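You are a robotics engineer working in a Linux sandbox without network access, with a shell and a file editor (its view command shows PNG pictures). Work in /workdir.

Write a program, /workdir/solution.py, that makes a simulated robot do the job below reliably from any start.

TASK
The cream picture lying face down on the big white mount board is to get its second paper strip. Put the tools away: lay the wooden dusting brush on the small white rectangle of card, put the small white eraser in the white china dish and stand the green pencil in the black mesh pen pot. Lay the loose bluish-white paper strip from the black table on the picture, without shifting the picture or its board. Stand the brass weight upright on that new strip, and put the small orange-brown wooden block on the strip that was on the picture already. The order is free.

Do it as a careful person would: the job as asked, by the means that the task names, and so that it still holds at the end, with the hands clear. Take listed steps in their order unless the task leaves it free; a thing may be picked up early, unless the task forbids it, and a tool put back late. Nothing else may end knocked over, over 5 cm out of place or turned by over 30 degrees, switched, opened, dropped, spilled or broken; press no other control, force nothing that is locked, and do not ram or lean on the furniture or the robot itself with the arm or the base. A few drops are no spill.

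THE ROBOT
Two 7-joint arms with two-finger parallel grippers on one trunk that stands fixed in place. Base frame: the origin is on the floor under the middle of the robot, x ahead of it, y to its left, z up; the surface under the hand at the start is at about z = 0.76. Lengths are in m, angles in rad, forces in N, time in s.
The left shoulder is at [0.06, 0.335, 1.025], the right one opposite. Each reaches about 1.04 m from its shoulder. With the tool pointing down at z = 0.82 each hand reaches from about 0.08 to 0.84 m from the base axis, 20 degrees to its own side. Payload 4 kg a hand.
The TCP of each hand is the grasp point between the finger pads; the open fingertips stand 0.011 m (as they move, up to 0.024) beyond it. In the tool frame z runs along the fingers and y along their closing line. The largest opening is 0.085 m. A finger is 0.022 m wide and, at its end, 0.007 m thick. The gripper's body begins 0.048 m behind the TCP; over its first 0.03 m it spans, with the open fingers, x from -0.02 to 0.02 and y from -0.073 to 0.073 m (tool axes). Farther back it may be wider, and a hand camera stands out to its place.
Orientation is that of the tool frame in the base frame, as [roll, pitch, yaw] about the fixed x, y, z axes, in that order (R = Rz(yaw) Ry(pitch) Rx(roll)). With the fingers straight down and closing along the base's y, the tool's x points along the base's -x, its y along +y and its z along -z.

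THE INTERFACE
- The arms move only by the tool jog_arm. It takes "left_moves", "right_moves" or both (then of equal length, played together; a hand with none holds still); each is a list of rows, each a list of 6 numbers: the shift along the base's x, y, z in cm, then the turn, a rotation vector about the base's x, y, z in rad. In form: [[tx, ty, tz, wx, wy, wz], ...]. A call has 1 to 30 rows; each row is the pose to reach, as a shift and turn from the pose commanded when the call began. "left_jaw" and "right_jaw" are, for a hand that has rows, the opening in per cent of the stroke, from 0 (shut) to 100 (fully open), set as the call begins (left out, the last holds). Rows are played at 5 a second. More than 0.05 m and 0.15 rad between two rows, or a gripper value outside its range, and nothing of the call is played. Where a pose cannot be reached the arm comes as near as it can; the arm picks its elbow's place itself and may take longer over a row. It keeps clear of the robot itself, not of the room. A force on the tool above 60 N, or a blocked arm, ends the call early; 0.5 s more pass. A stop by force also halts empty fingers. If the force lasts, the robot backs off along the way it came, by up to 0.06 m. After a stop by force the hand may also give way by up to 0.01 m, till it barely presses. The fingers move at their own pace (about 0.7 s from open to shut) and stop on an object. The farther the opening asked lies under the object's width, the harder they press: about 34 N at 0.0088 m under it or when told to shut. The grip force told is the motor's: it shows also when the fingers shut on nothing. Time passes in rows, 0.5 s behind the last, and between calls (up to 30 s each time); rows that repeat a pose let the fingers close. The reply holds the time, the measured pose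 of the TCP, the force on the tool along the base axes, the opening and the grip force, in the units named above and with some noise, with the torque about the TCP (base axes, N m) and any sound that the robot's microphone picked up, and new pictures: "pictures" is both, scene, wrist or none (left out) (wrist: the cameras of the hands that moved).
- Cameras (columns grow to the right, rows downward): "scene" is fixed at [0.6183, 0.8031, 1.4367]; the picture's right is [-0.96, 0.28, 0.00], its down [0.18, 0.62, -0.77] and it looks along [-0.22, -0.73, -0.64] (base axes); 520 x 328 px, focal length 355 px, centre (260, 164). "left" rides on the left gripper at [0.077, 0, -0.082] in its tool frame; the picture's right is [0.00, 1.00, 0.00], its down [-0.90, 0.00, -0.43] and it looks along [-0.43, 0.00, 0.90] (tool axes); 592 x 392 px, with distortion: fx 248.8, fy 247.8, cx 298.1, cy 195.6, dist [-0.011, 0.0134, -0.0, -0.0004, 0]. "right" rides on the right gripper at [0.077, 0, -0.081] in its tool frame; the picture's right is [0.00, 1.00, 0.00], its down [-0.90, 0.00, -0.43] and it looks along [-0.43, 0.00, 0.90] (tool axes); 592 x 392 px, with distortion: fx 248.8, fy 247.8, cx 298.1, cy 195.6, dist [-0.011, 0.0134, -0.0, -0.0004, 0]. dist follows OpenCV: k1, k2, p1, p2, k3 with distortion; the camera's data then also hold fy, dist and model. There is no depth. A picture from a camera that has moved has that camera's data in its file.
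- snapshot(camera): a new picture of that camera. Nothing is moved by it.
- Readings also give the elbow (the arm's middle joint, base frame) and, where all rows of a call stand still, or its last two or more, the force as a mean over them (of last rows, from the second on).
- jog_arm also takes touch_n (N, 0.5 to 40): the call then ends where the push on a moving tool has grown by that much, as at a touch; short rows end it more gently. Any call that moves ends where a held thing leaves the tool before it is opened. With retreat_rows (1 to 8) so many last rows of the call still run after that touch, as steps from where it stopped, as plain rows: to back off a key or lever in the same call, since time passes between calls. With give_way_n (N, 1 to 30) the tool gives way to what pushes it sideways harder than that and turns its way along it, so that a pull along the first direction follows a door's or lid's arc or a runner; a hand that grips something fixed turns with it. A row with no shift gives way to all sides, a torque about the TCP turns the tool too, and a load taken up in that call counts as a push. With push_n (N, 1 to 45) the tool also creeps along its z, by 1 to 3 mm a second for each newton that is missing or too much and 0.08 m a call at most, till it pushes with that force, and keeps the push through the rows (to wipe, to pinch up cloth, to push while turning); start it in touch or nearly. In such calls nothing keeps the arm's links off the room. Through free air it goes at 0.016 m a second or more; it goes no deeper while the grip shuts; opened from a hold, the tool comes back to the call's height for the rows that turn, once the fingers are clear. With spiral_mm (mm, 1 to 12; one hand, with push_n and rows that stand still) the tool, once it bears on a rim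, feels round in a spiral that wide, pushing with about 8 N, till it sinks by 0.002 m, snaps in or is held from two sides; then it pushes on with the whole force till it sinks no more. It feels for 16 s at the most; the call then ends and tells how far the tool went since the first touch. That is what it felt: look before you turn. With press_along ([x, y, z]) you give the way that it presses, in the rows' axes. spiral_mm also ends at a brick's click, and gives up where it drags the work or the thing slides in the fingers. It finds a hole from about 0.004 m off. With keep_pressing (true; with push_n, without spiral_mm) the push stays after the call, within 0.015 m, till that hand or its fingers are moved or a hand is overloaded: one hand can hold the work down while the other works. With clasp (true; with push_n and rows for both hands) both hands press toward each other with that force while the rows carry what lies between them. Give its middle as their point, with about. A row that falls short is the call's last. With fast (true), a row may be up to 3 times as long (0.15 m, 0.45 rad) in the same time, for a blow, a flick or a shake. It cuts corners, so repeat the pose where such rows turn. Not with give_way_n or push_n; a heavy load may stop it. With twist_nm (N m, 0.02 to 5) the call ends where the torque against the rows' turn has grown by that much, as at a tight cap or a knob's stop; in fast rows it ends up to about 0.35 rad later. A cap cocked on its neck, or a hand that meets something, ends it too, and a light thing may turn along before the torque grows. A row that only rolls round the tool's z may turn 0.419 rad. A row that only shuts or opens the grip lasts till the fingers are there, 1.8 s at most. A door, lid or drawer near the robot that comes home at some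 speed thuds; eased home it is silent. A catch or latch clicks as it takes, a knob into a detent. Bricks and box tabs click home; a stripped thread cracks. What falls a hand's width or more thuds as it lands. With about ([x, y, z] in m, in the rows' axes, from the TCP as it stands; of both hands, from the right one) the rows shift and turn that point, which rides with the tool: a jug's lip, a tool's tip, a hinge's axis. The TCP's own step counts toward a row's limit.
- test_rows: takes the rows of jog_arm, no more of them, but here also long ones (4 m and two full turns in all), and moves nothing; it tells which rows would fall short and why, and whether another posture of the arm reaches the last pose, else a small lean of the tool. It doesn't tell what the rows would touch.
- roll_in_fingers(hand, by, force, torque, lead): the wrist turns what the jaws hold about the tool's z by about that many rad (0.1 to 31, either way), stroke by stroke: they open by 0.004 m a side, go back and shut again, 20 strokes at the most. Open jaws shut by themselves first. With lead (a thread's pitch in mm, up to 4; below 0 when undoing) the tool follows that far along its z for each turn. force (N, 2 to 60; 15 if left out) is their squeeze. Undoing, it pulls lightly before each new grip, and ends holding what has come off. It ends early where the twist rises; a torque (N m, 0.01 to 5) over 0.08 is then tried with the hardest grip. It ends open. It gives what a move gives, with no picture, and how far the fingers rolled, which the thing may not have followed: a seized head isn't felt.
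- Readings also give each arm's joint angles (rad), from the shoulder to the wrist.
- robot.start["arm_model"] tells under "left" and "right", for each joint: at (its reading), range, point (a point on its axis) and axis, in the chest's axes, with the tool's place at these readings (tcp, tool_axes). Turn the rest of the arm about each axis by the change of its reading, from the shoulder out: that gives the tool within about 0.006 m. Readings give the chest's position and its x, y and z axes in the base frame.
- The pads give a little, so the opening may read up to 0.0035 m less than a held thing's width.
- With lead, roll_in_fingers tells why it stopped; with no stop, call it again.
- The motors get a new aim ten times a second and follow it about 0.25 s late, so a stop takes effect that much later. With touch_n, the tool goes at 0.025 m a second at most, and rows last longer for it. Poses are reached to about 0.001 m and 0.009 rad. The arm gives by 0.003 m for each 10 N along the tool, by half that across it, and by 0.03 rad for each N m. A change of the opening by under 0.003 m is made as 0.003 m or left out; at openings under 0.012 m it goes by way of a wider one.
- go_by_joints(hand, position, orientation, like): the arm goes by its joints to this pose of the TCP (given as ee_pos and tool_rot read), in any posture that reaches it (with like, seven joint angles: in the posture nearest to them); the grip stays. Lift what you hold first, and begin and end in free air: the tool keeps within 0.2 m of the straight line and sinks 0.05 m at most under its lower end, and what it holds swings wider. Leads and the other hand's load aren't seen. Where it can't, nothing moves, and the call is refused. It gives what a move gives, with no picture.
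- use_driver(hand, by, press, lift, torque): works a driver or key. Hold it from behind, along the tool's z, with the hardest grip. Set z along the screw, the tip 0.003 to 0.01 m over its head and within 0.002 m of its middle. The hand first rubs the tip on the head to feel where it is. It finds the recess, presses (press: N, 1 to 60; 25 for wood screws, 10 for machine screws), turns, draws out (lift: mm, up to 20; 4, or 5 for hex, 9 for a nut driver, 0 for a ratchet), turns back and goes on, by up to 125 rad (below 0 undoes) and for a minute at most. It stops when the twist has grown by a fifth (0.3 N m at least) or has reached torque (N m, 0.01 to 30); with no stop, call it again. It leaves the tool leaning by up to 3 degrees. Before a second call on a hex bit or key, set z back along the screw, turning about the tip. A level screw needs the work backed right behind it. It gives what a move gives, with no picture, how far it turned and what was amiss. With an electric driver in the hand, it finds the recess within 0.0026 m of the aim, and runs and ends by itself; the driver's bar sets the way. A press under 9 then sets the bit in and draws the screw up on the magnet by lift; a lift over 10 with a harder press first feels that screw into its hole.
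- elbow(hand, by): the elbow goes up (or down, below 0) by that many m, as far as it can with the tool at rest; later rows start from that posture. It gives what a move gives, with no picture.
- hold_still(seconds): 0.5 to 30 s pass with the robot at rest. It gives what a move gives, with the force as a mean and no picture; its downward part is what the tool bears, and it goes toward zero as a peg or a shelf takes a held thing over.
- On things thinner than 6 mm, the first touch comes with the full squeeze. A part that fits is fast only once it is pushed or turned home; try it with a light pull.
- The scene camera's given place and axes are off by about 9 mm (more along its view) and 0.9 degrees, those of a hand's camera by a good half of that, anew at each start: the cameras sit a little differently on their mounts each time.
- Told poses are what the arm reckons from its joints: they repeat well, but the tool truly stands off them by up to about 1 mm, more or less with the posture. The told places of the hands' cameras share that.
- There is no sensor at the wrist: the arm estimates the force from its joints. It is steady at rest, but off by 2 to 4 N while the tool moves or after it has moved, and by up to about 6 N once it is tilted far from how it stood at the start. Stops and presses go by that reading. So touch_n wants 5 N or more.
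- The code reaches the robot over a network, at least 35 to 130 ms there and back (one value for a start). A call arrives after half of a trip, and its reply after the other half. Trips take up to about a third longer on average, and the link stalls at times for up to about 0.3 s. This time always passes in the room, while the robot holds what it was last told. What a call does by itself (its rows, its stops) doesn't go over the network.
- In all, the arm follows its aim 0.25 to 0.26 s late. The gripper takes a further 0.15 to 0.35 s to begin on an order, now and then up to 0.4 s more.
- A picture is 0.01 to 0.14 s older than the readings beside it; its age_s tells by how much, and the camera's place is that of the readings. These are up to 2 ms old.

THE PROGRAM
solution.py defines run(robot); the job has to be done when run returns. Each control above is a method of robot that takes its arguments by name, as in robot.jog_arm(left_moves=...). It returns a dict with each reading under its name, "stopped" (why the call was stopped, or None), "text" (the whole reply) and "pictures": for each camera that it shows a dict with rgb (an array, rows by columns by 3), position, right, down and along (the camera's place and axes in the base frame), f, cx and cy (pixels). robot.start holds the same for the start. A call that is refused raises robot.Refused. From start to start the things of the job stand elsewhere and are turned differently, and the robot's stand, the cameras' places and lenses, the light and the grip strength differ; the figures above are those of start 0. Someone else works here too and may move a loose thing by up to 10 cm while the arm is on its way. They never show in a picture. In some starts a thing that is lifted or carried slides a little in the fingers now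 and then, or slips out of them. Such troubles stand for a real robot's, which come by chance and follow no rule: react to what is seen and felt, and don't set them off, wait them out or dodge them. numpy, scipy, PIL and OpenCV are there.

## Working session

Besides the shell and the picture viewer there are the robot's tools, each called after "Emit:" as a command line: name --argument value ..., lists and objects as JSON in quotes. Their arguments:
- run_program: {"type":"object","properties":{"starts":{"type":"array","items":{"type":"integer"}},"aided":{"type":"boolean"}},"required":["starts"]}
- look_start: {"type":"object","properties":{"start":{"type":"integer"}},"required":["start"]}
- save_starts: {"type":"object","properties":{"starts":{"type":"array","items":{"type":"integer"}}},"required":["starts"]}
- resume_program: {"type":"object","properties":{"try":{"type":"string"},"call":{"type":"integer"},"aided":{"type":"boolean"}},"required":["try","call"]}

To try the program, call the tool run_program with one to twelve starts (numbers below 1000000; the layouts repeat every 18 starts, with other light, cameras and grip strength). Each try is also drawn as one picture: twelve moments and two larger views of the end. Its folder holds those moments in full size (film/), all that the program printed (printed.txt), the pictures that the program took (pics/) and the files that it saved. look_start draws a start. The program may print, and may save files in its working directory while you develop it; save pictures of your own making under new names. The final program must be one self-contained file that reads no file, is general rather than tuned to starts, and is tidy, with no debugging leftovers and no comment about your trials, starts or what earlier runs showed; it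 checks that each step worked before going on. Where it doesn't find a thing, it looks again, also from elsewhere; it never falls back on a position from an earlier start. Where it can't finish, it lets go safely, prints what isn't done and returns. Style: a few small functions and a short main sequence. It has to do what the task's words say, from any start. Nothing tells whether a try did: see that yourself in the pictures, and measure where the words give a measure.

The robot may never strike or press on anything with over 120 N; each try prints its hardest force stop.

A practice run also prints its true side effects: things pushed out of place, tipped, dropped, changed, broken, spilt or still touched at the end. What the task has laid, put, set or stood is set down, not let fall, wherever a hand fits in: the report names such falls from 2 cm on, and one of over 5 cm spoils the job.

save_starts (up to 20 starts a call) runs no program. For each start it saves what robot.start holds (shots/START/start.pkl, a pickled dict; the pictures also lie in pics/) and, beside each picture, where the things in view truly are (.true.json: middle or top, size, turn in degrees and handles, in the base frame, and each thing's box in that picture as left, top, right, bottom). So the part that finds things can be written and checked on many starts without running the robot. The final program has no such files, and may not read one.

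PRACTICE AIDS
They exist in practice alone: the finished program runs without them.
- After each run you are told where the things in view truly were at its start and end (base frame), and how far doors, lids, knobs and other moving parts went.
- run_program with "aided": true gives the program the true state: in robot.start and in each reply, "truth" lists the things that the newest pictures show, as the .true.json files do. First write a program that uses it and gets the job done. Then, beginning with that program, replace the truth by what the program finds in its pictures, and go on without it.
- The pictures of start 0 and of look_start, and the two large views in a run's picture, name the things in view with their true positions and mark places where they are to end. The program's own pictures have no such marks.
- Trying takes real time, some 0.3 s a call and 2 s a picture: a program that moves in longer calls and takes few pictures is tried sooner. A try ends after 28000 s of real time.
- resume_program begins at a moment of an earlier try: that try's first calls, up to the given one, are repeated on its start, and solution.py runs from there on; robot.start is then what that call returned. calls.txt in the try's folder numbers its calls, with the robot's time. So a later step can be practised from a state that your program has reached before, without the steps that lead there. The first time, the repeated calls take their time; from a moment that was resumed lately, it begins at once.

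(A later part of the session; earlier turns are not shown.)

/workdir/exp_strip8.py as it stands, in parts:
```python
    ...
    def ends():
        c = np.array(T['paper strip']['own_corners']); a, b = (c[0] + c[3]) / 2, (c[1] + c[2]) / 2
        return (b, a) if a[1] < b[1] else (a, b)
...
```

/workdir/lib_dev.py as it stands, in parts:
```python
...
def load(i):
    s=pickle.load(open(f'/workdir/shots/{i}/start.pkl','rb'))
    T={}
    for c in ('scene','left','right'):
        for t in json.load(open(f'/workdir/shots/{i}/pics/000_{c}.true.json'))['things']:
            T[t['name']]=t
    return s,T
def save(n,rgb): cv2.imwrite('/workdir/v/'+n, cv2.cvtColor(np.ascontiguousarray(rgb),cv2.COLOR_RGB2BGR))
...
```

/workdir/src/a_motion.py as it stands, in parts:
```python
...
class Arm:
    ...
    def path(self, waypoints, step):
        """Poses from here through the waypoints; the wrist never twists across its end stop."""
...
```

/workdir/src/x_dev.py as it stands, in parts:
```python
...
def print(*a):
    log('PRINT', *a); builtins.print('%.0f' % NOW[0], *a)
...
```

Emit:
run_program --starts '[105,106,107,108,109,110,111,112,113]'

```text
start 105: the program ran to its end; ended at 307 s after 161 calls; force stops 0; side effects: none; picture: runs/051_start105/film.png
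truly, at the start (base frame, m): flat dusting brush middle [0.358, 0.32, 0.765], turned 0.0 degrees; mount board offcut middle [0.816, 0.329, 0.761], turned -74.0 degrees; eraser middle [0.425, 0.256, 0.767], turned 179.0 degrees; white china dish middle [0.48, -0.198, 0.781], turned 172.0 degrees; green pencil middle [0.728, 0.45, 0.764], turned 5.0 degrees; pen pot middle [0.835, 0.094, 0.809], turned 150.0 degrees; paper strip middle [0.38, -0.13, 0.76], its own corners [[0.352, 0.018, 0.76], [0.362, -0.279, 0.76], [0.408, -0.278, 0.761], [0.398, 0.019, 0.761]], 100% lying open; watercolour picture middle [0.425, 0.27, 0.761], its own corners [[0.337, 0.409, 0.762], [0.348, 0.126, 0.762], [0.512, 0.132, 0.762], [0.501, 0.415, 0.762]], 100% lying open; brass paper weight middle [0.586, 0.063, 0.782], turned 124.0 degrees; pine offcut middle [0.745, 0.176, 0.767], turned 75.0 degrees; picture's paper strip middle [0.482, 0.28, 0.762], its own corners [[0.453, 0.428, 0.763], [0.465, 0.131, 0.763], [0.512, 0.133, 0.762], [0.499, 0.43, 0.762]], 100% lying open; white mount board middle [0.426, 0.268, 0.761], turned -88.0 degrees; near turn button middle [0.591, -0.233, 0.792], turned to 0.0 degrees (shut 0.0, open 90.0); left turn button middle [0.703, -0.031, 0.792], turned to 0.0 degrees (shut 0.0, open 90.0); third length of tape middle [0.464, 0.592, 0.775], its own corners [[0.45, 0.601, 0.761], [0.48, 0.59, 0.761], [0.481, 0.591, 0.79], [0.45, 0.6, 0.79]], 18% lying open
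truly, at the end (base frame, m): flat dusting brush middle [0.816, 0.329, 0.766], turned 16.0 degrees; mount board offcut middle [0.816, 0.329, 0.761], turned -74.0 degrees; eraser middle [0.478, -0.196, 0.771], turned 135.0 degrees; white china dish middle [0.48, -0.198, 0.781], turned 172.0 degrees; green pencil middle [0.834, 0.08, 0.833], turned 102.0 degrees; pen pot middle [0.835, 0.094, 0.809], turned 150.0 degrees; paper strip middle [0.412, 0.267, 0.761], its own corners [[0.383, 0.415, 0.762], [0.394, 0.118, 0.763], [0.441, 0.12, 0.763], [0.43, 0.416, 0.762]], 100% lying open; watercolour picture middle [0.425, 0.27, 0.761], its own corners [[0.337, 0.409, 0.762], [0.348, 0.126, 0.762], [0.512, 0.132, 0.762], [0.501, 0.415, 0.762]], 100% lying open; brass paper weight middle [0.413, 0.267, 0.783], turned 151.0 degrees; pine offcut middle [0.481, 0.28, 0.768], turned 92.0 degrees; picture's paper strip middle [0.482, 0.28, 0.762], its own corners [[0.453, 0.428, 0.763], [0.465, 0.131, 0.763], [0.512, 0.133, 0.762], [0.499, 0.43, 0.762]], 100% lying open; opened tape roll middle [0.471, 0.614, 0.775], turned -90.0 degrees; second length of tape middle [0.492, 0.604, 0.775], its own corners [[0.481, 0.59, 0.761], [0.495, 0.623, 0.761], [0.496, 0.619, 0.79], [0.482, 0.591, 0.79]], 19% lying open; bone folder middle [0.375, -0.65, 0.763], turned 78.0 degrees; aluminium ruler middle [0.622, 0.533, 0.764], turned -88.0 degrees; brown backing board middle [0.65, -0.655, 0.761], turned 1.0 degrees
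truly, parts that move: near turn button turns from 0 (shut) to 90 (open) degrees: 0 at the start, 0 to 0 on the way, 0 at the end; left turn button turns from 0 (shut) to 90 (open) degrees: 0 at the start, 0 to 0 on the way, 0 at the end; far turn button turns from 0 (shut) to 90 (open) degrees: 0 at the start, 0 to 0 on the way, 0 at the end
Setback: the fingers did not close on the weight.
Still to do: stand the weight on the second strip.
All done.

start 106: the program ran to its end; ended at 302 s after 152 calls; force stops 0; side effects: none; picture: runs/051_start106/film.png
truly, at the start (base frame, m): flat dusting brush middle [0.408, 0.27, 0.765], turned 0.0 degrees; mount board offcut middle [0.892, 0.322, 0.761], turned 52.0 degrees; eraser middle [0.432, 0.107, 0.767], turned -3.0 degrees; white china dish middle [0.478, -0.421, 0.781], turned 134.0 degrees; green pencil middle [0.806, 0.2, 0.764], turned -166.0 degrees; pen pot middle [0.841, 0.081, 0.809], turned 53.0 degrees; paper strip middle [0.43, -0.18, 0.76], its own corners [[0.402, -0.032, 0.76], [0.412, -0.329, 0.76], [0.458, -0.328, 0.761], [0.448, -0.031, 0.761]], 100% lying open; watercolour picture middle [0.475, 0.22, 0.761], its own corners [[0.387, 0.359, 0.762], [0.398, 0.076, 0.763], [0.562, 0.082, 0.762], [0.551, 0.365, 0.762]], 100% lying open; brass paper weight middle [0.737, 0.113, 0.782], turned -69.0 degrees; pine offcut middle [0.674, 0.311, 0.767], turned -130.0 degrees; picture's paper strip middle [0.532, 0.23, 0.762], its own corners [[0.503, 0.378, 0.763], [0.515, 0.081, 0.763], [0.562, 0.083, 0.762], [0.549, 0.38, 0.762]], 100% lying open; white mount board middle [0.476, 0.218, 0.761], turned -88.0 degrees; near turn button middle [0.64, -0.283, 0.792],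 turned to 0.0 degrees (shut 0.0, open 90.0); left turn button middle [0.753, -0.081, 0.792], turned to 0.0 degrees (shut 0.0, open 90.0)
truly, at the end (base frame, m): flat dusting brush middle [0.892, 0.323, 0.766], turned -37.0 degrees; mount board offcut middle [0.892, 0.322, 0.761], turned 52.0 degrees; eraser middle [0.481, -0.421, 0.771], turned -15.0 degrees; white china dish middle [0.478, -0.421, 0.781], turned 134.0 degrees; green pencil middle [0.848, 0.066, 0.836], turned -74.0 degrees; pen pot middle [0.841, 0.081, 0.809], turned 53.0 degrees; paper strip middle [0.461, 0.219, 0.761], its own corners [[0.431, 0.366, 0.762], [0.446, 0.069, 0.763], [0.492, 0.072, 0.763], [0.477, 0.368, 0.762]], 100% lying open; watercolour picture middle [0.475, 0.221, 0.761], its own corners [[0.388, 0.359, 0.762], [0.398, 0.076, 0.762], [0.562, 0.082, 0.762], [0.552, 0.365, 0.762]], 100% lying open; brass paper weight middle [0.464, 0.22, 0.783], turned -50.0 degrees; pine offcut middle [0.534, 0.232, 0.768], turned 92.0 degrees; picture's paper strip middle [0.532, 0.23, 0.762], its own corners [[0.503, 0.378, 0.763], [0.515, 0.081, 0.763], [0.562, 0.083, 0.762], [0.549, 0.38, 0.762]], 100% lying open; opened tape roll middle [0.521, 0.564, 0.775], turned -90.0 degrees; bone folder middle [0.425, -0.7, 0.763], turned 78.0 degrees; second length of tape middle [0.542, 0.554, 0.775], its own corners [[0.531, 0.54, 0.761], [0.545, 0.573, 0.761], [0.546, 0.569, 0.79], [0.532, 0.541, 0.79]], 19% lying open; aluminium ruler middle [0.672, 0.483, 0.764], turned -88.0 degrees; brown backing board middle [0.7, -0.705, 0.761], turned 1.0 degrees
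truly, parts that move: near turn button turns from 0 (shut) to 90 (open) degrees: 0 at the start, 0 to 0 on the way, 0 at the end; left turn button turns from 0 (shut) to 90 (open) degrees: 0 at the start, 0 to 0 on the way, 0 at the end; far turn button turns from 0 (shut) to 90 (open) degrees: 0 at the start, 0 to 0 on the way, 0 at the end
Setback: the block is not where it was.
Still to do: put the block on the first strip.
All done.

start 107: the program ran to its end; ended at 292 s after 147 calls; force stops 0; side effects: none; picture: runs/051_start107/film.png
truly, at the start (base frame, m): flat dusting brush middle [0.458, 0.37, 0.765], turned 0.0 degrees; mount board offcut middle [0.901, 0.322, 0.761], turned 115.0 degrees; eraser middle [0.484, 0.299, 0.767], turned -143.0 degrees; white china dish middle [0.594, -0.251, 0.781], turned -165.0 degrees; green pencil middle [0.687, 0.413, 0.764], turned 78.0 degrees; pen pot middle [0.769, 0.118, 0.809], turned 60.0 degrees; paper strip middle [0.48, -0.08, 0.76], its own corners [[0.452, 0.068, 0.76], [0.462, -0.229, 0.76], [0.508, -0.228, 0.761], [0.498, 0.069, 0.761]], 100% lying open; watercolour picture middle [0.525, 0.321, 0.761], its own corners [[0.437, 0.459, 0.762], [0.448, 0.176, 0.762], [0.612, 0.182, 0.762], [0.601, 0.465, 0.762]], 100% lying open; brass paper weight middle [0.638, -0.014, 0.782], turned 7.0 degrees; pine offcut middle [0.554, 0.08, 0.767], turned 132.0 degrees; picture's paper strip middle [0.582, 0.331, 0.762], its own corners [[0.553, 0.478, 0.763], [0.565, 0.181, 0.763], [0.611, 0.183, 0.762], [0.599, 0.48, 0.762]], 100% lying open; white mount board middle [0.526, 0.318, 0.761], turned -88.0 degrees
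truly, at the end (base frame, m): flat dusting brush middle [0.901, 0.323, 0.766], turned 25.0 degrees; mount board offcut middle [0.901, 0.322, 0.761], turned 115.0 degrees; eraser middle [0.592, -0.251, 0.771], turned -165.0 degrees; white china dish middle [0.594, -0.251, 0.781], turned -165.0 degrees; green pencil middle [0.781, 0.107, 0.836], turned -46.0 degrees; pen pot middle [0.769, 0.118, 0.809], turned 60.0 degrees; paper strip middle [0.511, 0.324, 0.761], its own corners [[0.481, 0.471, 0.762], [0.495, 0.174, 0.762], [0.542, 0.177, 0.763], [0.527, 0.473, 0.763]], 100% lying open; watercolour picture middle [0.525, 0.321, 0.761], its own corners [[0.437, 0.459, 0.762], [0.448, 0.176, 0.762], [0.612, 0.182, 0.762], [0.601, 0.465, 0.762]], 100% lying open; brass paper weight middle [0.513, 0.326, 0.783], turned 11.0 degrees; pine offcut middle [0.582, 0.327, 0.768], turned 92.0 degrees; picture's paper strip middle [0.582, 0.331, 0.762], its own corners [[0.553, 0.478, 0.763], [0.565, 0.181, 0.763], [0.611, 0.183, 0.762], [0.599, 0.48, 0.762]], 100% lying open; bone folder middle [0.475, -0.6, 0.763], turned 78.0 degrees; opened tape roll middle [0.571, 0.664, 0.775], turned -90.0 degrees; second length of tape middle [0.592, 0.654, 0.775], its own corners [[0.581, 0.64, 0.761], [0.595, 0.673, 0.761], [0.595, 0.669, 0.79], [0.582, 0.641, 0.79]], 19% lying open; white mount board middle [0.526, 0.318, 0.761], turned -88.0 degrees; aluminium ruler middle [0.722, 0.583, 0.764], turned -88.0 degrees
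truly, parts that move: near turn button turns from 0 (shut) to 90 (open) degrees: 0 at the start, 0 to 0 on the way, 0 at the end; left turn button turns from 0 (shut) to 90 (open) degrees: 0 at the start, 0 to 0 on the way, 0 at the end
All done.

start 108: the program ran to its end; ended at 291 s after 146 calls; force stops 0; side effects: none; picture: runs/051_start108/film.png
truly, at the start (base frame, m): flat dusting brush middle [0.308, 0.27, 0.765], turned 0.0 degrees; mount board offcut middle [0.755, 0.253, 0.761], turned 163.0 degrees; eraser middle [0.357, 0.175, 0.767], turned -4.0 degrees; white china dish middle [0.441, -0.295, 0.781], turned -168.0 degrees; green pencil middle [0.613, 0.406, 0.764], turned -11.0 degrees; pen pot middle [0.686, 0.048, 0.809], turned 148.0 degrees; paper strip middle [0.33, -0.18, 0.76], its own corners [[0.302, -0.032, 0.76], [0.312, -0.329, 0.76], [0.358, -0.328, 0.761], [0.348, -0.031, 0.761]], 100% lying open; watercolour picture middle [0.375, 0.22, 0.761], its own corners [[0.287, 0.359, 0.762], [0.298, 0.076, 0.762], [0.462, 0.082, 0.762], [0.451, 0.365, 0.762]], 100% lying open; brass paper weight middle [0.583, 0.036, 0.782], turned -160.0 degrees; pine offcut middle [0.645, -0.033, 0.767], turned -1.0 degrees; picture's paper strip middle [0.432, 0.23, 0.762], its own corners [[0.403, 0.378, 0.763], [0.415, 0.081, 0.763], [0.462, 0.083, 0.762], [0.449, 0.38, 0.762]], 100% lying open; white mount board middle [0.376, 0.218, 0.761], turned -88.0 degrees; third length of tape middle [0.414, 0.542, 0.775], its own corners [[0.4, 0.551, 0.761], [0.43, 0.54, 0.761], [0.431, 0.541, 0.79], [0.4, 0.55, 0.79]], 18% lying open; second length of tape middle [0.442, 0.554, 0.775], its own corners [[0.431, 0.54,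 0.761], [0.445, 0.573, 0.761], [0.446, 0.569, 0.79], [0.432, 0.541, 0.79]], 19% lying open; aluminium ruler middle [0.572, 0.483, 0.764], turned -88.0 degrees; opened tape roll middle [0.421, 0.564, 0.775], turned -90.0 degrees
truly, at the end (base frame, m): flat dusting brush middle [0.756, 0.254, 0.766], turned 73.0 degrees; mount board offcut middle [0.755, 0.253, 0.761], turned 163.0 degrees; eraser middle [0.446, -0.295, 0.771], turned 0.0 degrees; white china dish middle [0.441, -0.295, 0.781], turned -168.0 degrees; green pencil middle [0.694, 0.034, 0.835], turned -62.0 degrees; pen pot middle [0.686, 0.048, 0.809], turned 148.0 degrees; paper strip middle [0.361, 0.222, 0.761], its own corners [[0.33, 0.369, 0.762], [0.346, 0.073, 0.763], [0.392, 0.075, 0.763], [0.376, 0.372, 0.763]], 100% lying open; watercolour picture middle [0.375, 0.22, 0.761], its own corners [[0.287, 0.359, 0.762], [0.298, 0.076, 0.762], [0.462, 0.082, 0.762], [0.451, 0.365, 0.762]], 100% lying open; brass paper weight middle [0.362, 0.222, 0.783], turned -140.0 degrees; pine offcut middle [0.432, 0.23, 0.768], turned -88.0 degrees; picture's paper strip middle [0.432, 0.23, 0.762], its own corners [[0.402, 0.378, 0.763], [0.415, 0.081, 0.763], [0.462, 0.083, 0.762], [0.449, 0.38, 0.762]], 100% lying open; opened tape roll middle [0.421, 0.564, 0.775], turned -90.0 degrees; second length of tape middle [0.442, 0.554, 0.775], its own corners [[0.431, 0.54, 0.761], [0.445, 0.573, 0.761], [0.446, 0.569, 0.79], [0.432, 0.541, 0.79]], 19% lying open; bone folder middle [0.325, -0.7, 0.763], turned 78.0 degrees; aluminium ruler middle [0.572, 0.483, 0.764], turned -88.0 degrees; brown backing board middle [0.6, -0.705, 0.761], turned 1.0 degrees
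truly, parts that move: near turn button turns from 0 (shut) to 90 (open) degrees: 0 at the start, 0 to 0 on the way, 0 at the end; right turn button turns from 0 (shut) to 90 (open) degrees: 0 at the start, 0 to 0 on the way, 0 at the end; left turn button turns from 0 (shut) to 90 (open) degrees: 0 at the start, 0 to 0 on the way, 0 at the end; far turn button turns from 0 (shut) to 90 (open) degrees: 0 at the start, 0 to 0 on the way, 0 at the end
All done.

start 109: the program ran to its end; ended at 354 s after 172 calls; force stops 0; side effects: none; picture: runs/051_start109/film.png
truly, at the start (base frame, m): flat dusting brush middle [0.358, 0.32, 0.765], turned 0.0 degrees; mount board offcut middle [0.716, 0.282, 0.761], turned -5.0 degrees; eraser middle [0.397, 0.191, 0.767], turned -162.0 degrees; white china dish middle [0.495, -0.179, 0.781], turned -16.0 degrees; green pencil middle [0.573, 0.353, 0.764], turned -80.0 degrees; pen pot middle [0.775, 0.096, 0.809], turned 51.0 degrees; paper strip middle [0.38, -0.13, 0.76], its own corners [[0.352, 0.018, 0.76], [0.362, -0.279, 0.76], [0.408, -0.278, 0.761], [0.398, 0.019, 0.761]], 100% lying open; watercolour picture middle [0.425, 0.27, 0.761], its own corners [[0.337, 0.409, 0.762], [0.348, 0.126, 0.762], [0.512, 0.132, 0.762], [0.501, 0.415, 0.762]], 100% lying open; brass paper weight middle [0.473, -0.016, 0.782], turned 175.0 degrees; pine offcut middle [0.639, 0.03, 0.767], turned -127.0 degrees; picture's paper strip middle [0.482, 0.28, 0.762], its own corners [[0.453, 0.428, 0.763], [0.465, 0.131, 0.763], [0.512, 0.133, 0.762], [0.499, 0.43, 0.762]], 100% lying open; white mount board middle [0.426, 0.268, 0.761], turned -88.0 degrees
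truly, at the end (base frame, m): flat dusting brush middle [0.715, 0.282, 0.766], turned -95.0 degrees; mount board offcut middle [0.716, 0.282, 0.761], turned -5.0 degrees; eraser middle [0.493, -0.177, 0.771], turned 135.0 degrees; white china dish middle [0.495, -0.179, 0.781], turned -16.0 degrees; green pencil middle [0.785, 0.087, 0.833], turned 140.0 degrees; pen pot middle [0.775, 0.096, 0.809], turned 51.0 degrees; paper strip middle [0.41, 0.274, 0.761], its own corners [[0.381, 0.421, 0.762], [0.393, 0.124, 0.762], [0.44, 0.126, 0.763], [0.427, 0.423, 0.762]], 100% lying open; watercolour picture middle [0.425, 0.271, 0.761], its own corners [[0.337, 0.409, 0.762], [0.348, 0.126, 0.762], [0.512, 0.132, 0.762], [0.501, 0.415, 0.762]], 100% lying open; brass paper weight middle [0.411, 0.273, 0.783], turned -112.0 degrees; pine offcut middle [0.482, 0.279, 0.768], turned -87.0 degrees; picture's paper strip middle [0.482, 0.281, 0.762], its own corners [[0.453, 0.428, 0.763], [0.465, 0.131, 0.763], [0.511, 0.133, 0.762], [0.499, 0.43, 0.762]], 100% lying open; opened tape roll middle [0.471, 0.614, 0.775], turned -90.0 degrees; bone folder middle [0.375, -0.65, 0.763], turned 78.0 degrees; aluminium ruler middle [0.622, 0.533, 0.764], turned -88.0 degrees; brown backing board middle [0.65, -0.655, 0.761], turned 1.0 degrees; white mount board middle [0.426, 0.268, 0.761], turned -88.0 degrees
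truly, parts that move: near turn button turns from 0 (shut) to 90 (open) degrees: 0 at the start, 0 to 0 on the way, 0 at the end; left turn button turns from 0 (shut) to 90 (open) degrees: 0 at the start, 0 to 0 on the way, 0 at the end; right turn button turns from 0 (shut) to 90 (open) degrees: 0 at the start, 0 to 0 on the way, 0 at the end; far turn button turns from 0 (shut) to 90 (open) degrees: 0 at the start, 0 to 0 on the way, 0 at the end
Setback: the weight did not get to the second strip.
Still to do: stand the weight on the second strip.
All done.

start 110: the program ran to its end; ended at 314 s after 161 calls; force stops 0; side effects: none; picture: runs/051_start110/film.png
truly, at the start (base frame, m): flat dusting brush middle [0.358, 0.37, 0.765], turned 0.0 degrees; mount board offcut middle [0.739, 0.444, 0.761], turned 45.0 degrees; eraser middle [0.373, 0.242, 0.767], turned 78.0 degrees; white china dish middle [0.505, -0.14, 0.781], turned -90.0 degrees; green pencil middle [0.621, 0.26, 0.764], turned 71.0 degrees; pen pot middle [0.788, 0.201, 0.809], turned -114.0 degrees; paper strip middle [0.38, -0.08, 0.76], its own corners [[0.352, 0.068, 0.76], [0.362, -0.229, 0.76], [0.408, -0.228, 0.761], [0.398, 0.069, 0.761]], 100% lying open; watercolour picture middle [0.425, 0.32, 0.761], its own corners [[0.337, 0.459, 0.762], [0.348, 0.176, 0.763], [0.512, 0.182, 0.762], [0.501, 0.465, 0.762]], 100% lying open; brass paper weight middle [0.586, 0.082, 0.782], turned -68.0 degrees; pine offcut middle [0.752, 0.306, 0.767], turned 36.0 degrees; picture's paper strip middle [0.482, 0.33, 0.762], its own corners [[0.453, 0.478, 0.763], [0.465, 0.181, 0.763], [0.512, 0.183, 0.762], [0.499, 0.48, 0.762]], 100% lying open; near turn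 button middle [0.591, -0.183, 0.792], turned to 0.0 degrees (shut 0.0, open 90.0); white mount board middle [0.426, 0.318, 0.761], turned -88.0 degrees; third length of tape middle [0.464, 0.642, 0.775], its own corners [[0.45, 0.651, 0.761], [0.48, 0.64, 0.761], [0.481, 0.641, 0.79], [0.45, 0.65, 0.79]], 18% lying open; second length of tape middle [0.492, 0.654, 0.775], its own corners [[0.481, 0.64, 0.761], [0.495, 0.673, 0.761], [0.496, 0.669, 0.79], [0.482, 0.641, 0.79]], 19% lying open; opened tape roll middle [0.471, 0.664, 0.775], turned -90.0 degrees
truly, at the end (base frame, m): flat dusting brush middle [0.74, 0.445, 0.766], turned -44.0 degrees; mount board offcut middle [0.739, 0.444, 0.761], turned 45.0 degrees; eraser middle [0.504, -0.138, 0.771], turned -180.0 degrees; white china dish middle [0.505, -0.14, 0.781], turned -90.0 degrees; green pencil middle [0.803, 0.195, 0.836], turned -28.0 degrees; pen pot middle [0.788, 0.201, 0.809], turned -114.0 degrees; paper strip middle [0.41, 0.322, 0.761], its own corners [[0.38, 0.469, 0.762], [0.394, 0.172, 0.763], [0.44, 0.175, 0.763], [0.426, 0.471, 0.763]], 100% lying open; watercolour picture middle [0.425, 0.32, 0.761], its own corners [[0.337, 0.459, 0.762], [0.348, 0.176, 0.762], [0.512, 0.182, 0.762], [0.501, 0.465, 0.762]], 100% lying open; brass paper weight middle [0.412, 0.324, 0.783], turned -52.0 degrees; pine offcut middle [0.483, 0.329, 0.768], turned 92.0 degrees; picture's paper strip middle [0.482, 0.33, 0.762], its own corners [[0.453, 0.478, 0.763], [0.465, 0.181, 0.763], [0.512, 0.183, 0.762], [0.499, 0.48, 0.762]], 100% lying open; third length of tape middle [0.464, 0.642, 0.775], its own corners [[0.45, 0.651, 0.761], [0.48, 0.64, 0.761], [0.481, 0.641, 0.79], [0.45, 0.65, 0.79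]], 18% lying open; bone folder middle [0.375, -0.6, 0.763], turned 78.0 degrees; opened tape roll middle [0.471, 0.664, 0.775], turned -90.0 degrees; second length of tape middle [0.492, 0.654, 0.775], its own corners [[0.481, 0.64, 0.761], [0.495, 0.673, 0.761], [0.496, 0.669, 0.79], [0.482, 0.641, 0.79]], 19% lying open; aluminium ruler middle [0.622, 0.583, 0.764], turned -88.0 degrees
truly, parts that move: near turn button turns from 0 (shut) to 90 (open) degrees: 0 at the start, 0 to 0 on the way, 0 at the end; left turn button turns from 0 (shut) to 90 (open) degrees: 0 at the start, 0 to 0 on the way, 0 at the end; far turn button turns from 0 (shut) to 90 (open) degrees: 0 at the start, 0 to 0 on the way, 0 at the end
Setback: the fingers did not close on the weight.
Still to do: stand the weight on the second strip.
All done.

start 111: the program ran to its end; ended at 288 s after 149 calls; force stops 0; side effects: none; picture: runs/051_start111/film.png
truly, at the start (base frame, m): flat dusting brush middle [0.408, 0.27, 0.765], turned 0.0 degrees; mount board offcut middle [0.771, 0.345, 0.761], turned 5.0 degrees; eraser middle [0.431, 0.185, 0.767], turned 133.0 degrees; white china dish middle [0.53, -0.291, 0.781], turned -1.0 degrees; green pencil middle [0.739, 0.112, 0.764], turned 86.0 degrees; pen pot middle [0.857, 0.113, 0.809], turned 160.0 degrees; paper strip middle [0.43, -0.18, 0.76], its own corners [[0.402, -0.032, 0.76], [0.412, -0.329, 0.76], [0.458, -0.328, 0.761], [0.448, -0.031, 0.761]], 100% lying open; watercolour picture middle [0.475, 0.22, 0.761], its own corners [[0.387, 0.359, 0.762], [0.398, 0.076, 0.762], [0.562, 0.082, 0.762], [0.551, 0.365, 0.762]], 100% lying open; brass paper weight middle [0.535, -0.02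, 0.782], turned -54.0 degrees; pine offcut middle [0.667, 0.217, 0.767], turned -117.0 degrees; picture's paper strip middle [0.532, 0.23, 0.762], its own corners [[0.503, 0.378, 0.763], [0.515, 0.081, 0.763], [0.561, 0.083, 0.762], [0.549, 0.38, 0.762]], 100% lying open; white mount board middle [0.476, 0.218, 0.761], turned -88.0 degrees; third length of tape middle [0.514, 0.542, 0.775], its own corners [[0.5, 0.551, 0.761], [0.53, 0.54, 0.761], [0.531, 0.541, 0.79], [0.5, 0.55, 0.79]], 18% lying open; near turn button middle [0.64, -0.283, 0.792], turned to 0.0 degrees (shut 0.0, open 90.0); second length of tape middle [0.542, 0.554, 0.775], its own corners [[0.531, 0.54, 0.761], [0.545, 0.573, 0.761], [0.546, 0.569, 0.79], [0.532, 0.541, 0.79]], 19% lying open; fourth length of tape middle [0.499, 0.568, 0.775], its own corners [[0.506, 0.584, 0.761], [0.499, 0.552, 0.761], [0.5, 0.551, 0.79], [0.507, 0.584, 0.79]], 19% lying open
truly, at the end (base frame, m): flat dusting brush middle [0.772, 0.343, 0.766], turned -85.0 degrees; mount board offcut middle [0.771, 0.345, 0.761], turned 5.0 degrees; eraser middle [0.536, -0.293, 0.771], turned 0.0 degrees; white china dish middle [0.53, -0.291, 0.781], turned -1.0 degrees; green pencil middle [0.868, 0.101, 0.836], turned -46.0 degrees; pen pot middle [0.857, 0.113, 0.809], turned 160.0 degrees; paper strip middle [0.461, 0.225, 0.761], its own corners [[0.429, 0.372, 0.762], [0.447, 0.075, 0.762], [0.494, 0.078, 0.763], [0.475, 0.375, 0.763]], 100% lying open; watercolour picture middle [0.475, 0.22, 0.761], its own corners [[0.387, 0.359, 0.762], [0.398, 0.076, 0.762], [0.562, 0.082, 0.762], [0.551, 0.365, 0.762]], 100% lying open; brass paper weight middle [0.462, 0.224, 0.783], turned -20.0 degrees; pine offcut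 middle [0.531, 0.229, 0.768], turned 92.0 degrees; picture's paper strip middle [0.532, 0.23, 0.762], its own corners [[0.503, 0.378, 0.763], [0.515, 0.081, 0.763], [0.561, 0.083, 0.762], [0.549, 0.38, 0.762]], 100% lying open; opened tape roll middle [0.521, 0.564, 0.775], turned -90.0 degrees; bone folder middle [0.425, -0.7, 0.763], turned 78.0 degrees; second length of tape middle [0.542, 0.554, 0.775], its own corners [[0.531, 0.54, 0.761], [0.545, 0.573, 0.761], [0.546, 0.569, 0.79], [0.532, 0.541, 0.79]], 19% lying open; aluminium ruler middle [0.672, 0.483, 0.764], turned -88.0 degrees; brown backing board middle [0.7, -0.705, 0.761], turned 1.0 degrees
truly, parts that move: near turn button turns from 0 (shut) to 90 (open) degrees: 0 at the start, 0 to 0 on the way, 0 at the end; left turn button turns from 0 (shut) to 90 (open) degrees: 0 at the start, 0 to 0 on the way, 0 at the end; far turn button turns from 0 (shut) to 90 (open) degrees: 0 at the start, 0 to 0 on the way, 0 at the end
All done.

start 112: the program ran to its end; ended at 294 s after 148 calls; force stops 0; side effects: none; picture: runs/051_start112/film.png
truly, at the start (base frame, m): flat dusting brush middle [0.308, 0.27, 0.765], turned 0.0 degrees; mount board offcut middle [0.775, 0.299, 0.761], turned 149.0 degrees; eraser middle [0.328, 0.205, 0.767], turned 57.0 degrees; white china dish middle [0.4, -0.419, 0.781], turned 97.0 degrees; green pencil middle [0.572, 0.24, 0.764], turned 108.0 degrees; pen pot middle [0.711, 0.067, 0.809], turned -81.0 degrees; paper strip middle [0.33, -0.18, 0.76], its own corners [[0.302, -0.032, 0.76], [0.312, -0.329, 0.76], [0.358, -0.328, 0.761], [0.348, -0.031, 0.761]], 100% lying open; watercolour picture middle [0.375, 0.22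, 0.761], its own corners [[0.287, 0.359, 0.762], [0.298, 0.076, 0.762], [0.462, 0.082, 0.762], [0.451, 0.365, 0.762]], 100% lying open; brass paper weight middle [0.432, -0.129, 0.782], turned 2.0 degrees; pine offcut middle [0.594, -0.012, 0.767], turned -87.0 degrees; picture's paper strip middle [0.432, 0.23, 0.762], its own corners [[0.403, 0.378, 0.763], [0.415, 0.081, 0.763], [0.462, 0.083, 0.762], [0.449, 0.38, 0.762]], 100% lying open; white mount board middle [0.376, 0.218, 0.761], turned -88.0 degrees; near turn button middle [0.54, -0.283, 0.792], turned to 0.0 degrees (shut 0.0, open 90.0)
truly, at the end (base frame, m): flat dusting brush middle [0.776, 0.299, 0.766], turned 59.0 degrees; mount board offcut middle [0.775, 0.299, 0.761], turned 149.0 degrees; eraser middle [0.408, -0.421, 0.771], turned -15.0 degrees; white china dish middle [0.4, -0.419, 0.781], turned 97.0 degrees; green pencil middle [0.704, 0.052, 0.836], turned -105.0 degrees; pen pot middle [0.711, 0.067, 0.809], turned -81.0 degrees; paper strip middle [0.36, 0.221, 0.761], its own corners [[0.33, 0.369, 0.762], [0.344, 0.072, 0.763], [0.391, 0.074, 0.763], [0.376, 0.371, 0.763]], 100% lying open; watercolour picture middle [0.375, 0.22, 0.761], its own corners [[0.287, 0.359, 0.762], [0.298, 0.076, 0.762], [0.462, 0.082, 0.762], [0.451, 0.365, 0.762]], 100% lying open; brass paper weight middle [0.36, 0.221, 0.783], turned 48.0 degrees; pine offcut middle [0.431, 0.23, 0.768], turned -88.0 degrees; picture's paper strip middle [0.432, 0.231, 0.762], its own corners [[0.403, 0.378, 0.763], [0.415, 0.081, 0.763], [0.461, 0.083, 0.762], [0.449, 0.38, 0.762]], 100% lying open; opened tape roll middle [0.421, 0.564, 0.775], turned -90.0 degrees; second length of tape middle [0.442, 0.554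, 0.775], its own corners [[0.431, 0.54, 0.761], [0.445, 0.573, 0.761], [0.446, 0.569, 0.79], [0.432, 0.541, 0.79]], 19% lying open; bone folder middle [0.325, -0.7, 0.763], turned 78.0 degrees; aluminium ruler middle [0.572, 0.483, 0.764], turned -88.0 degrees; brown backing board middle [0.6, -0.705, 0.761], turned 1.0 degrees
truly, parts that move: near turn button turns from 0 (shut) to 90 (open) degrees: 0 at the start, 0 to 0 on the way, 0 at the end; right turn button turns from 0 (shut) to 90 (open) degrees: 0 at the start, 0 to 0 on the way, 0 at the end; left turn button turns from 0 (shut) to 90 (open) degrees: 0 at the start, 0 to 0 on the way, 0 at the end; far turn button turns from 0 (shut) to 90 (open) degrees: 0 at the start, 0 to 0 on the way, 0 at the end
All done.

start 113: the program ran to its end; ended at 307 s after 148 calls; force stops 0; side effects: none; picture: runs/051_start113/film.png
truly, at the start (base frame, m): flat dusting brush middle [0.358, 0.32, 0.765], turned 0.0 degrees; mount board offcut middle [0.835, 0.363, 0.761], turned 174.0 degrees; eraser middle [0.382, 0.189, 0.767], turned 80.0 degrees; white china dish middle [0.491, -0.23, 0.781], turned 79.0 degrees; green pencil middle [0.646, 0.337, 0.764], turned 71.0 degrees; pen pot middle [0.755, 0.217, 0.809], turned -142.0 degrees; paper strip middle [0.38, -0.13, 0.76], its own corners [[0.352, 0.018, 0.76], [0.362, -0.279, 0.76], [0.408, -0.278, 0.761], [0.398, 0.019, 0.761]], 100% lying open; watercolour picture middle [0.425, 0.27, 0.761], its own corners [[0.337, 0.409, 0.762], [0.348, 0.126, 0.762], [0.512, 0.132, 0.762], [0.501, 0.415, 0.762]], 100% lying open; brass paper weight middle [0.536, -0.082, 0.782], turned -98.0 degrees; pine offcut middle [0.627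, 0.11, 0.767], turned -2.0 degrees; picture's paper strip middle [0.482, 0.28, 0.762], its own corners [[0.453, 0.428, 0.763], [0.465, 0.131, 0.763], [0.512, 0.133, 0.762], [0.499, 0.43, 0.762]], 100% lying open; near turn button middle [0.591, -0.233, 0.792], turned to 0.0 degrees (shut 0.0, open 90.0); left turn button middle [0.703, -0.031, 0.792], turned to 0.0 degrees (shut 0.0, open 90.0); white mount board middle [0.426, 0.268, 0.761], turned -88.0 degrees; filler sheet middle [0.715, -0.221, 0.785], its own corners [[0.62, -0.066, 0.785], [0.62, -0.376, 0.785], [0.81, -0.376, 0.785], [0.81, -0.066, 0.785]], 100% lying open; white window mat middle [0.715, -0.221, 0.784], turned -90.0 degrees
truly, at the end (base frame, m): flat dusting brush middle [0.835, 0.363, 0.766], turned -96.0 degrees; mount board offcut middle [0.835, 0.363, 0.761], turned 174.0 degrees; eraser middle [0.496, -0.229, 0.771], turned 15.0 degrees; white china dish middle [0.491, -0.23, 0.781], turned 79.0 degrees; green pencil middle [0.77, 0.211, 0.836], turned -14.0 degrees; pen pot middle [0.755, 0.217, 0.809], turned -142.0 degrees; paper strip middle [0.41, 0.273, 0.761], its own corners [[0.38, 0.42, 0.762], [0.393, 0.123, 0.763], [0.44, 0.125, 0.763], [0.427, 0.422, 0.763]], 100% lying open; watercolour picture middle [0.425, 0.27, 0.761], its own corners [[0.337, 0.409, 0.762], [0.348, 0.126, 0.762], [0.512, 0.132, 0.762], [0.501, 0.415, 0.762]], 100% lying open; brass paper weight middle [0.41, 0.273, 0.783], turned -96.0 degrees; pine offcut middle [0.481, 0.28, 0.768], turned -88.0 degrees; picture's paper strip middle [0.482, 0.28, 0.762], its own corners [[0.453, 0.428, 0.763], [0.465, 0.131, 0.763], [0.512, 0.133, 0.762], [0.499, 0.43, 0.762]], 100% lying open; bone folder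 middle [0.375, -0.65, 0.763], turned 78.0 degrees; aluminium ruler middle [0.622, 0.533, 0.764], turned -88.0 degrees; brown backing board middle [0.65, -0.655, 0.761], turned 1.0 degrees; white mount board middle [0.426, 0.268, 0.761], turned -88.0 degrees
truly, parts that move: near turn button turns from 0 (shut) to 90 (open) degrees: 0 at the start, 0 to 0 on the way, 0 at the end; left turn button turns from 0 (shut) to 90 (open) degrees: 0 at the start, 0 to 0 on the way, 0 at the end; right turn button turns from 0 (shut) to 90 (open) degrees: 0 at the start, 0 to 0 on the way, 0 at the end
All done.
```

```bash
cd /workdir && python3 - <<'E'
from PIL import Image
import glob,os
W,H=592,392
names=sorted(glob.glob('runs/050_start100/pics/*.png'))
nums=[int(os.path.basename(n)[:3]) for n in names]
k=next(i for i in range(1,len(nums)) if nums[i]-nums[i-1]>=18)
im=Image.new('RGB',(W*3,H*2))
for c,j in enumerate((k,k+2,k+3,k+4,k+7,k+8)):
    print(names[j]); im.paste(Image.open(names[j]).convert('RGB'),(c%3*W,c//3*H))
im.resize((1400,618)).save('/tmp/m.png')
E
```

```text
runs/050_start100/pics/117_left.png
runs/050_start100/pics/122_left.png
runs/050_start100/pics/133_left.png
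runs/050_start100/pics/135_left.png
runs/050_start100/pics/145_left.png
runs/050_start100/pics/154_left.png
```

View /tmp/m.png

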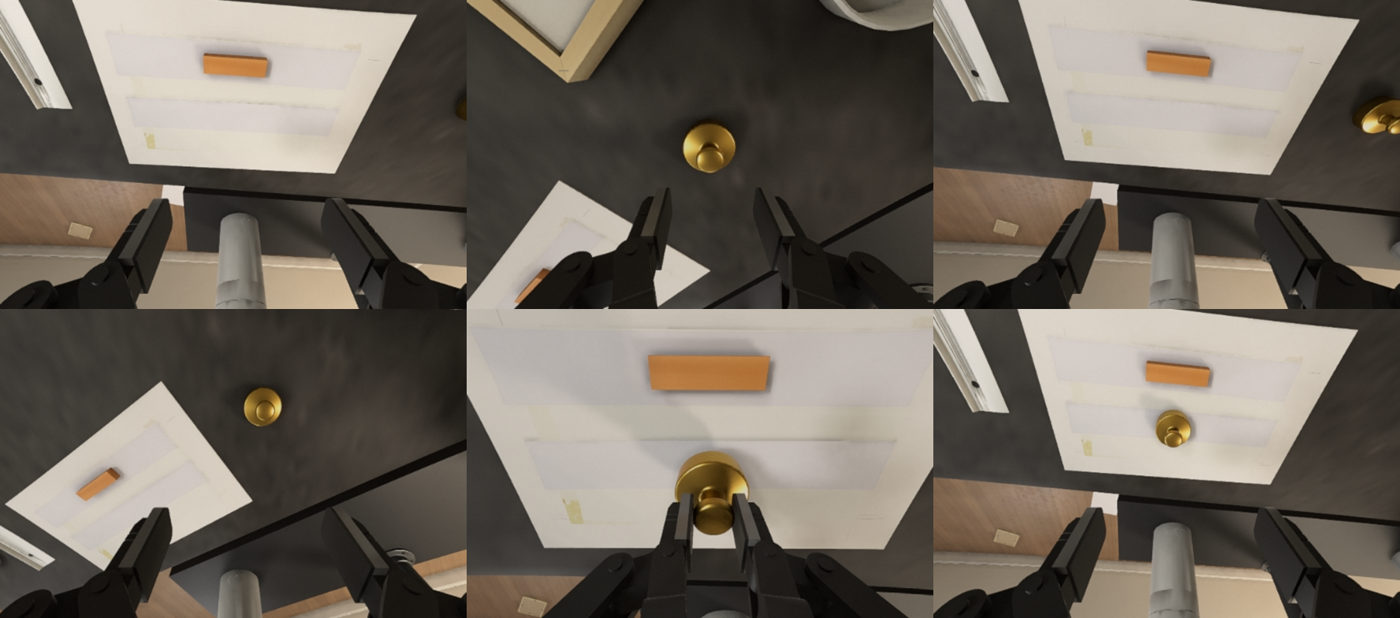

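```bash
cd /workdir && python3 - <<'E'
from PIL import Image
import glob,os,json,sys,importlib.util,numpy as np
W,H=592,392
im=Image.new('RGB',(W*4,H*3))
for r,s in enumerate((105,110,109)):
    names=sorted(glob.glob(f'runs/051_start{s}/pics/*.png'))
    nums=[int(os.path.basename(n)[:3]) for n in names]
    k=next(i for i in range(1,len(nums)) if nums[i]-nums[i-1]>=18)
    print(s,[os.path.basename(n) for n in names[k:k+10]])
    for c,j in enumerate((k+2,k+3,k+4,k+6)):
        im.paste(Image.open(names[j]).convert('RGB'),(c*W,r*H))
        print('  ',os.path.basename(names[j]),np.round(json.load(open(names[j][:-3]+'json'))['position'],3))
im.resize((1600,795)).save('/tmp/m.png')
E
```

```text
105 ['115_left.png', '118_left.png', '120_left.png', '129_left.png', '131_left.png', '133_left.png', '135_left.png', '141_left.png', '151_left.png', '153_left.png']
   120_left.png [ 0.614 -0.007  0.954]
   129_left.png [0.486 0.253 1.051]
   131_left.png [0.6   0.056 1.06 ]
   135_left.png [0.698 0.11  0.953]
110 ['116_left.png', '119_left.png', '121_left.png', '130_left.png', '132_left.png', '134_left.png', '136_left.png', '142_left.png', '152_left.png', '154_left.png']
   121_left.png [0.616 0.011 0.953]
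   130_left.png [0.486 0.318 1.05 ]
   132_left.png [0.601 0.075 1.059]
   136_left.png [0.606 0.067 0.953]
109 ['116_left.png', '120_right.png', '124_left.png', '126_left.png', '137_left.png', '139_left.png', '142_left.png', '144_left.png', '149_left.png', '158_left.png']
   124_left.png [ 0.526 -0.069  1.023]
   126_left.png [ 0.527 -0.068  0.953]
   137_left.png [0.483 0.26  1.051]
   142_left.png [0.503 0.01  1.023]
```

View /tmp/m.png

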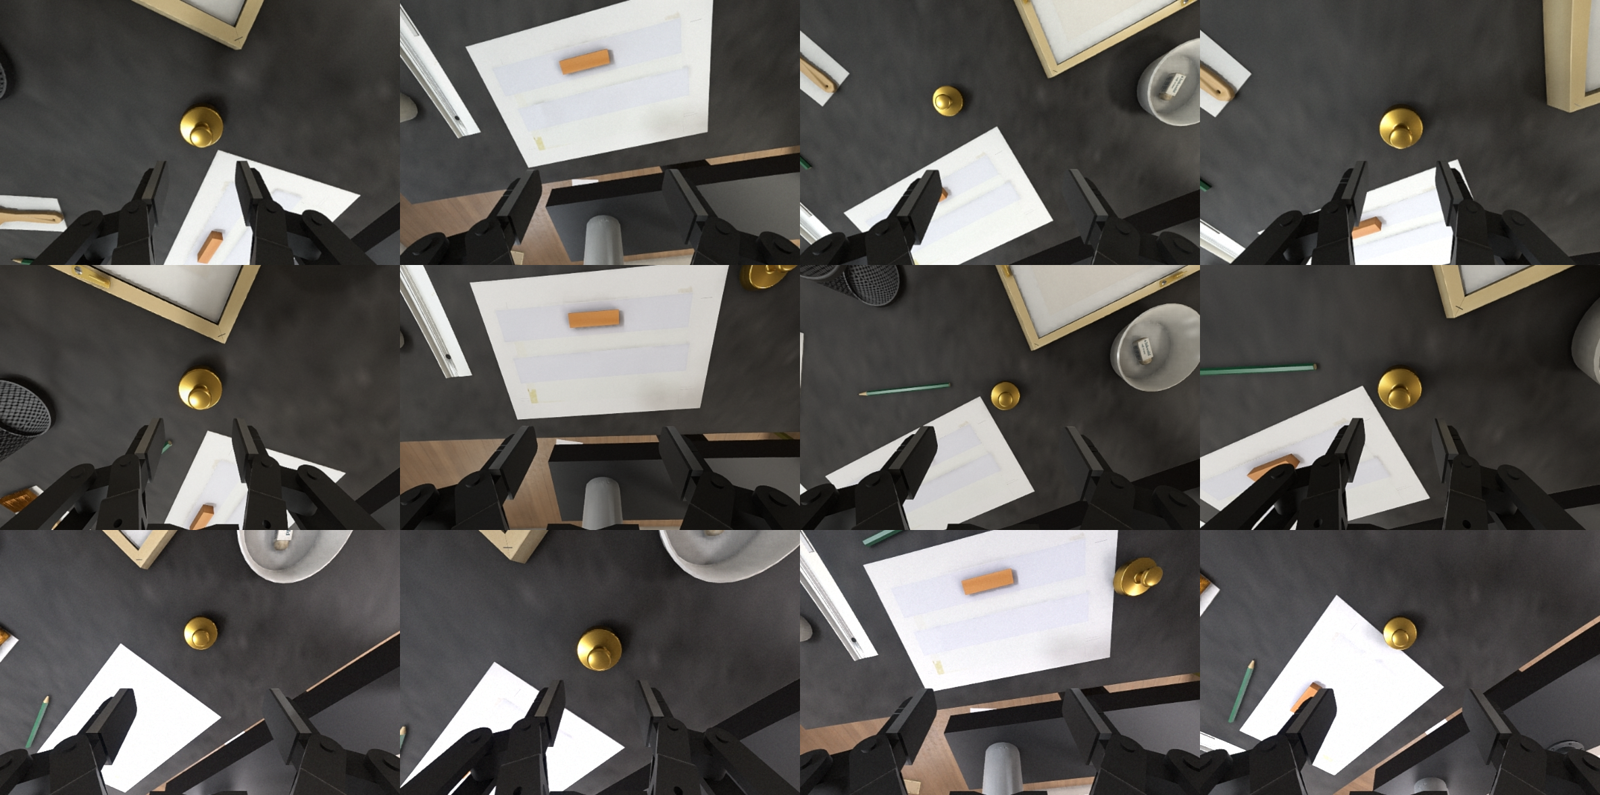

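```bash
cd /workdir && python3 - <<'E'
from PIL import Image, ImageDraw
import glob
im=Image.new('RGB',(420*4,300*3))
for i,s in enumerate(range(102,114)):
    f=sorted(glob.glob(f'runs/05[01]_start{s}/film/*.png'))[-1]
    a=Image.open(f).convert('RGB').crop((90,70,550,400)).resize((420,300)); ImageDraw.Draw(a).text((4,4),str(s),fill='yellow')
    im.paste(a,(i%4*420,i//4*300))
im.save('/tmp/ends.png')
E
```

```text
(no output)
```

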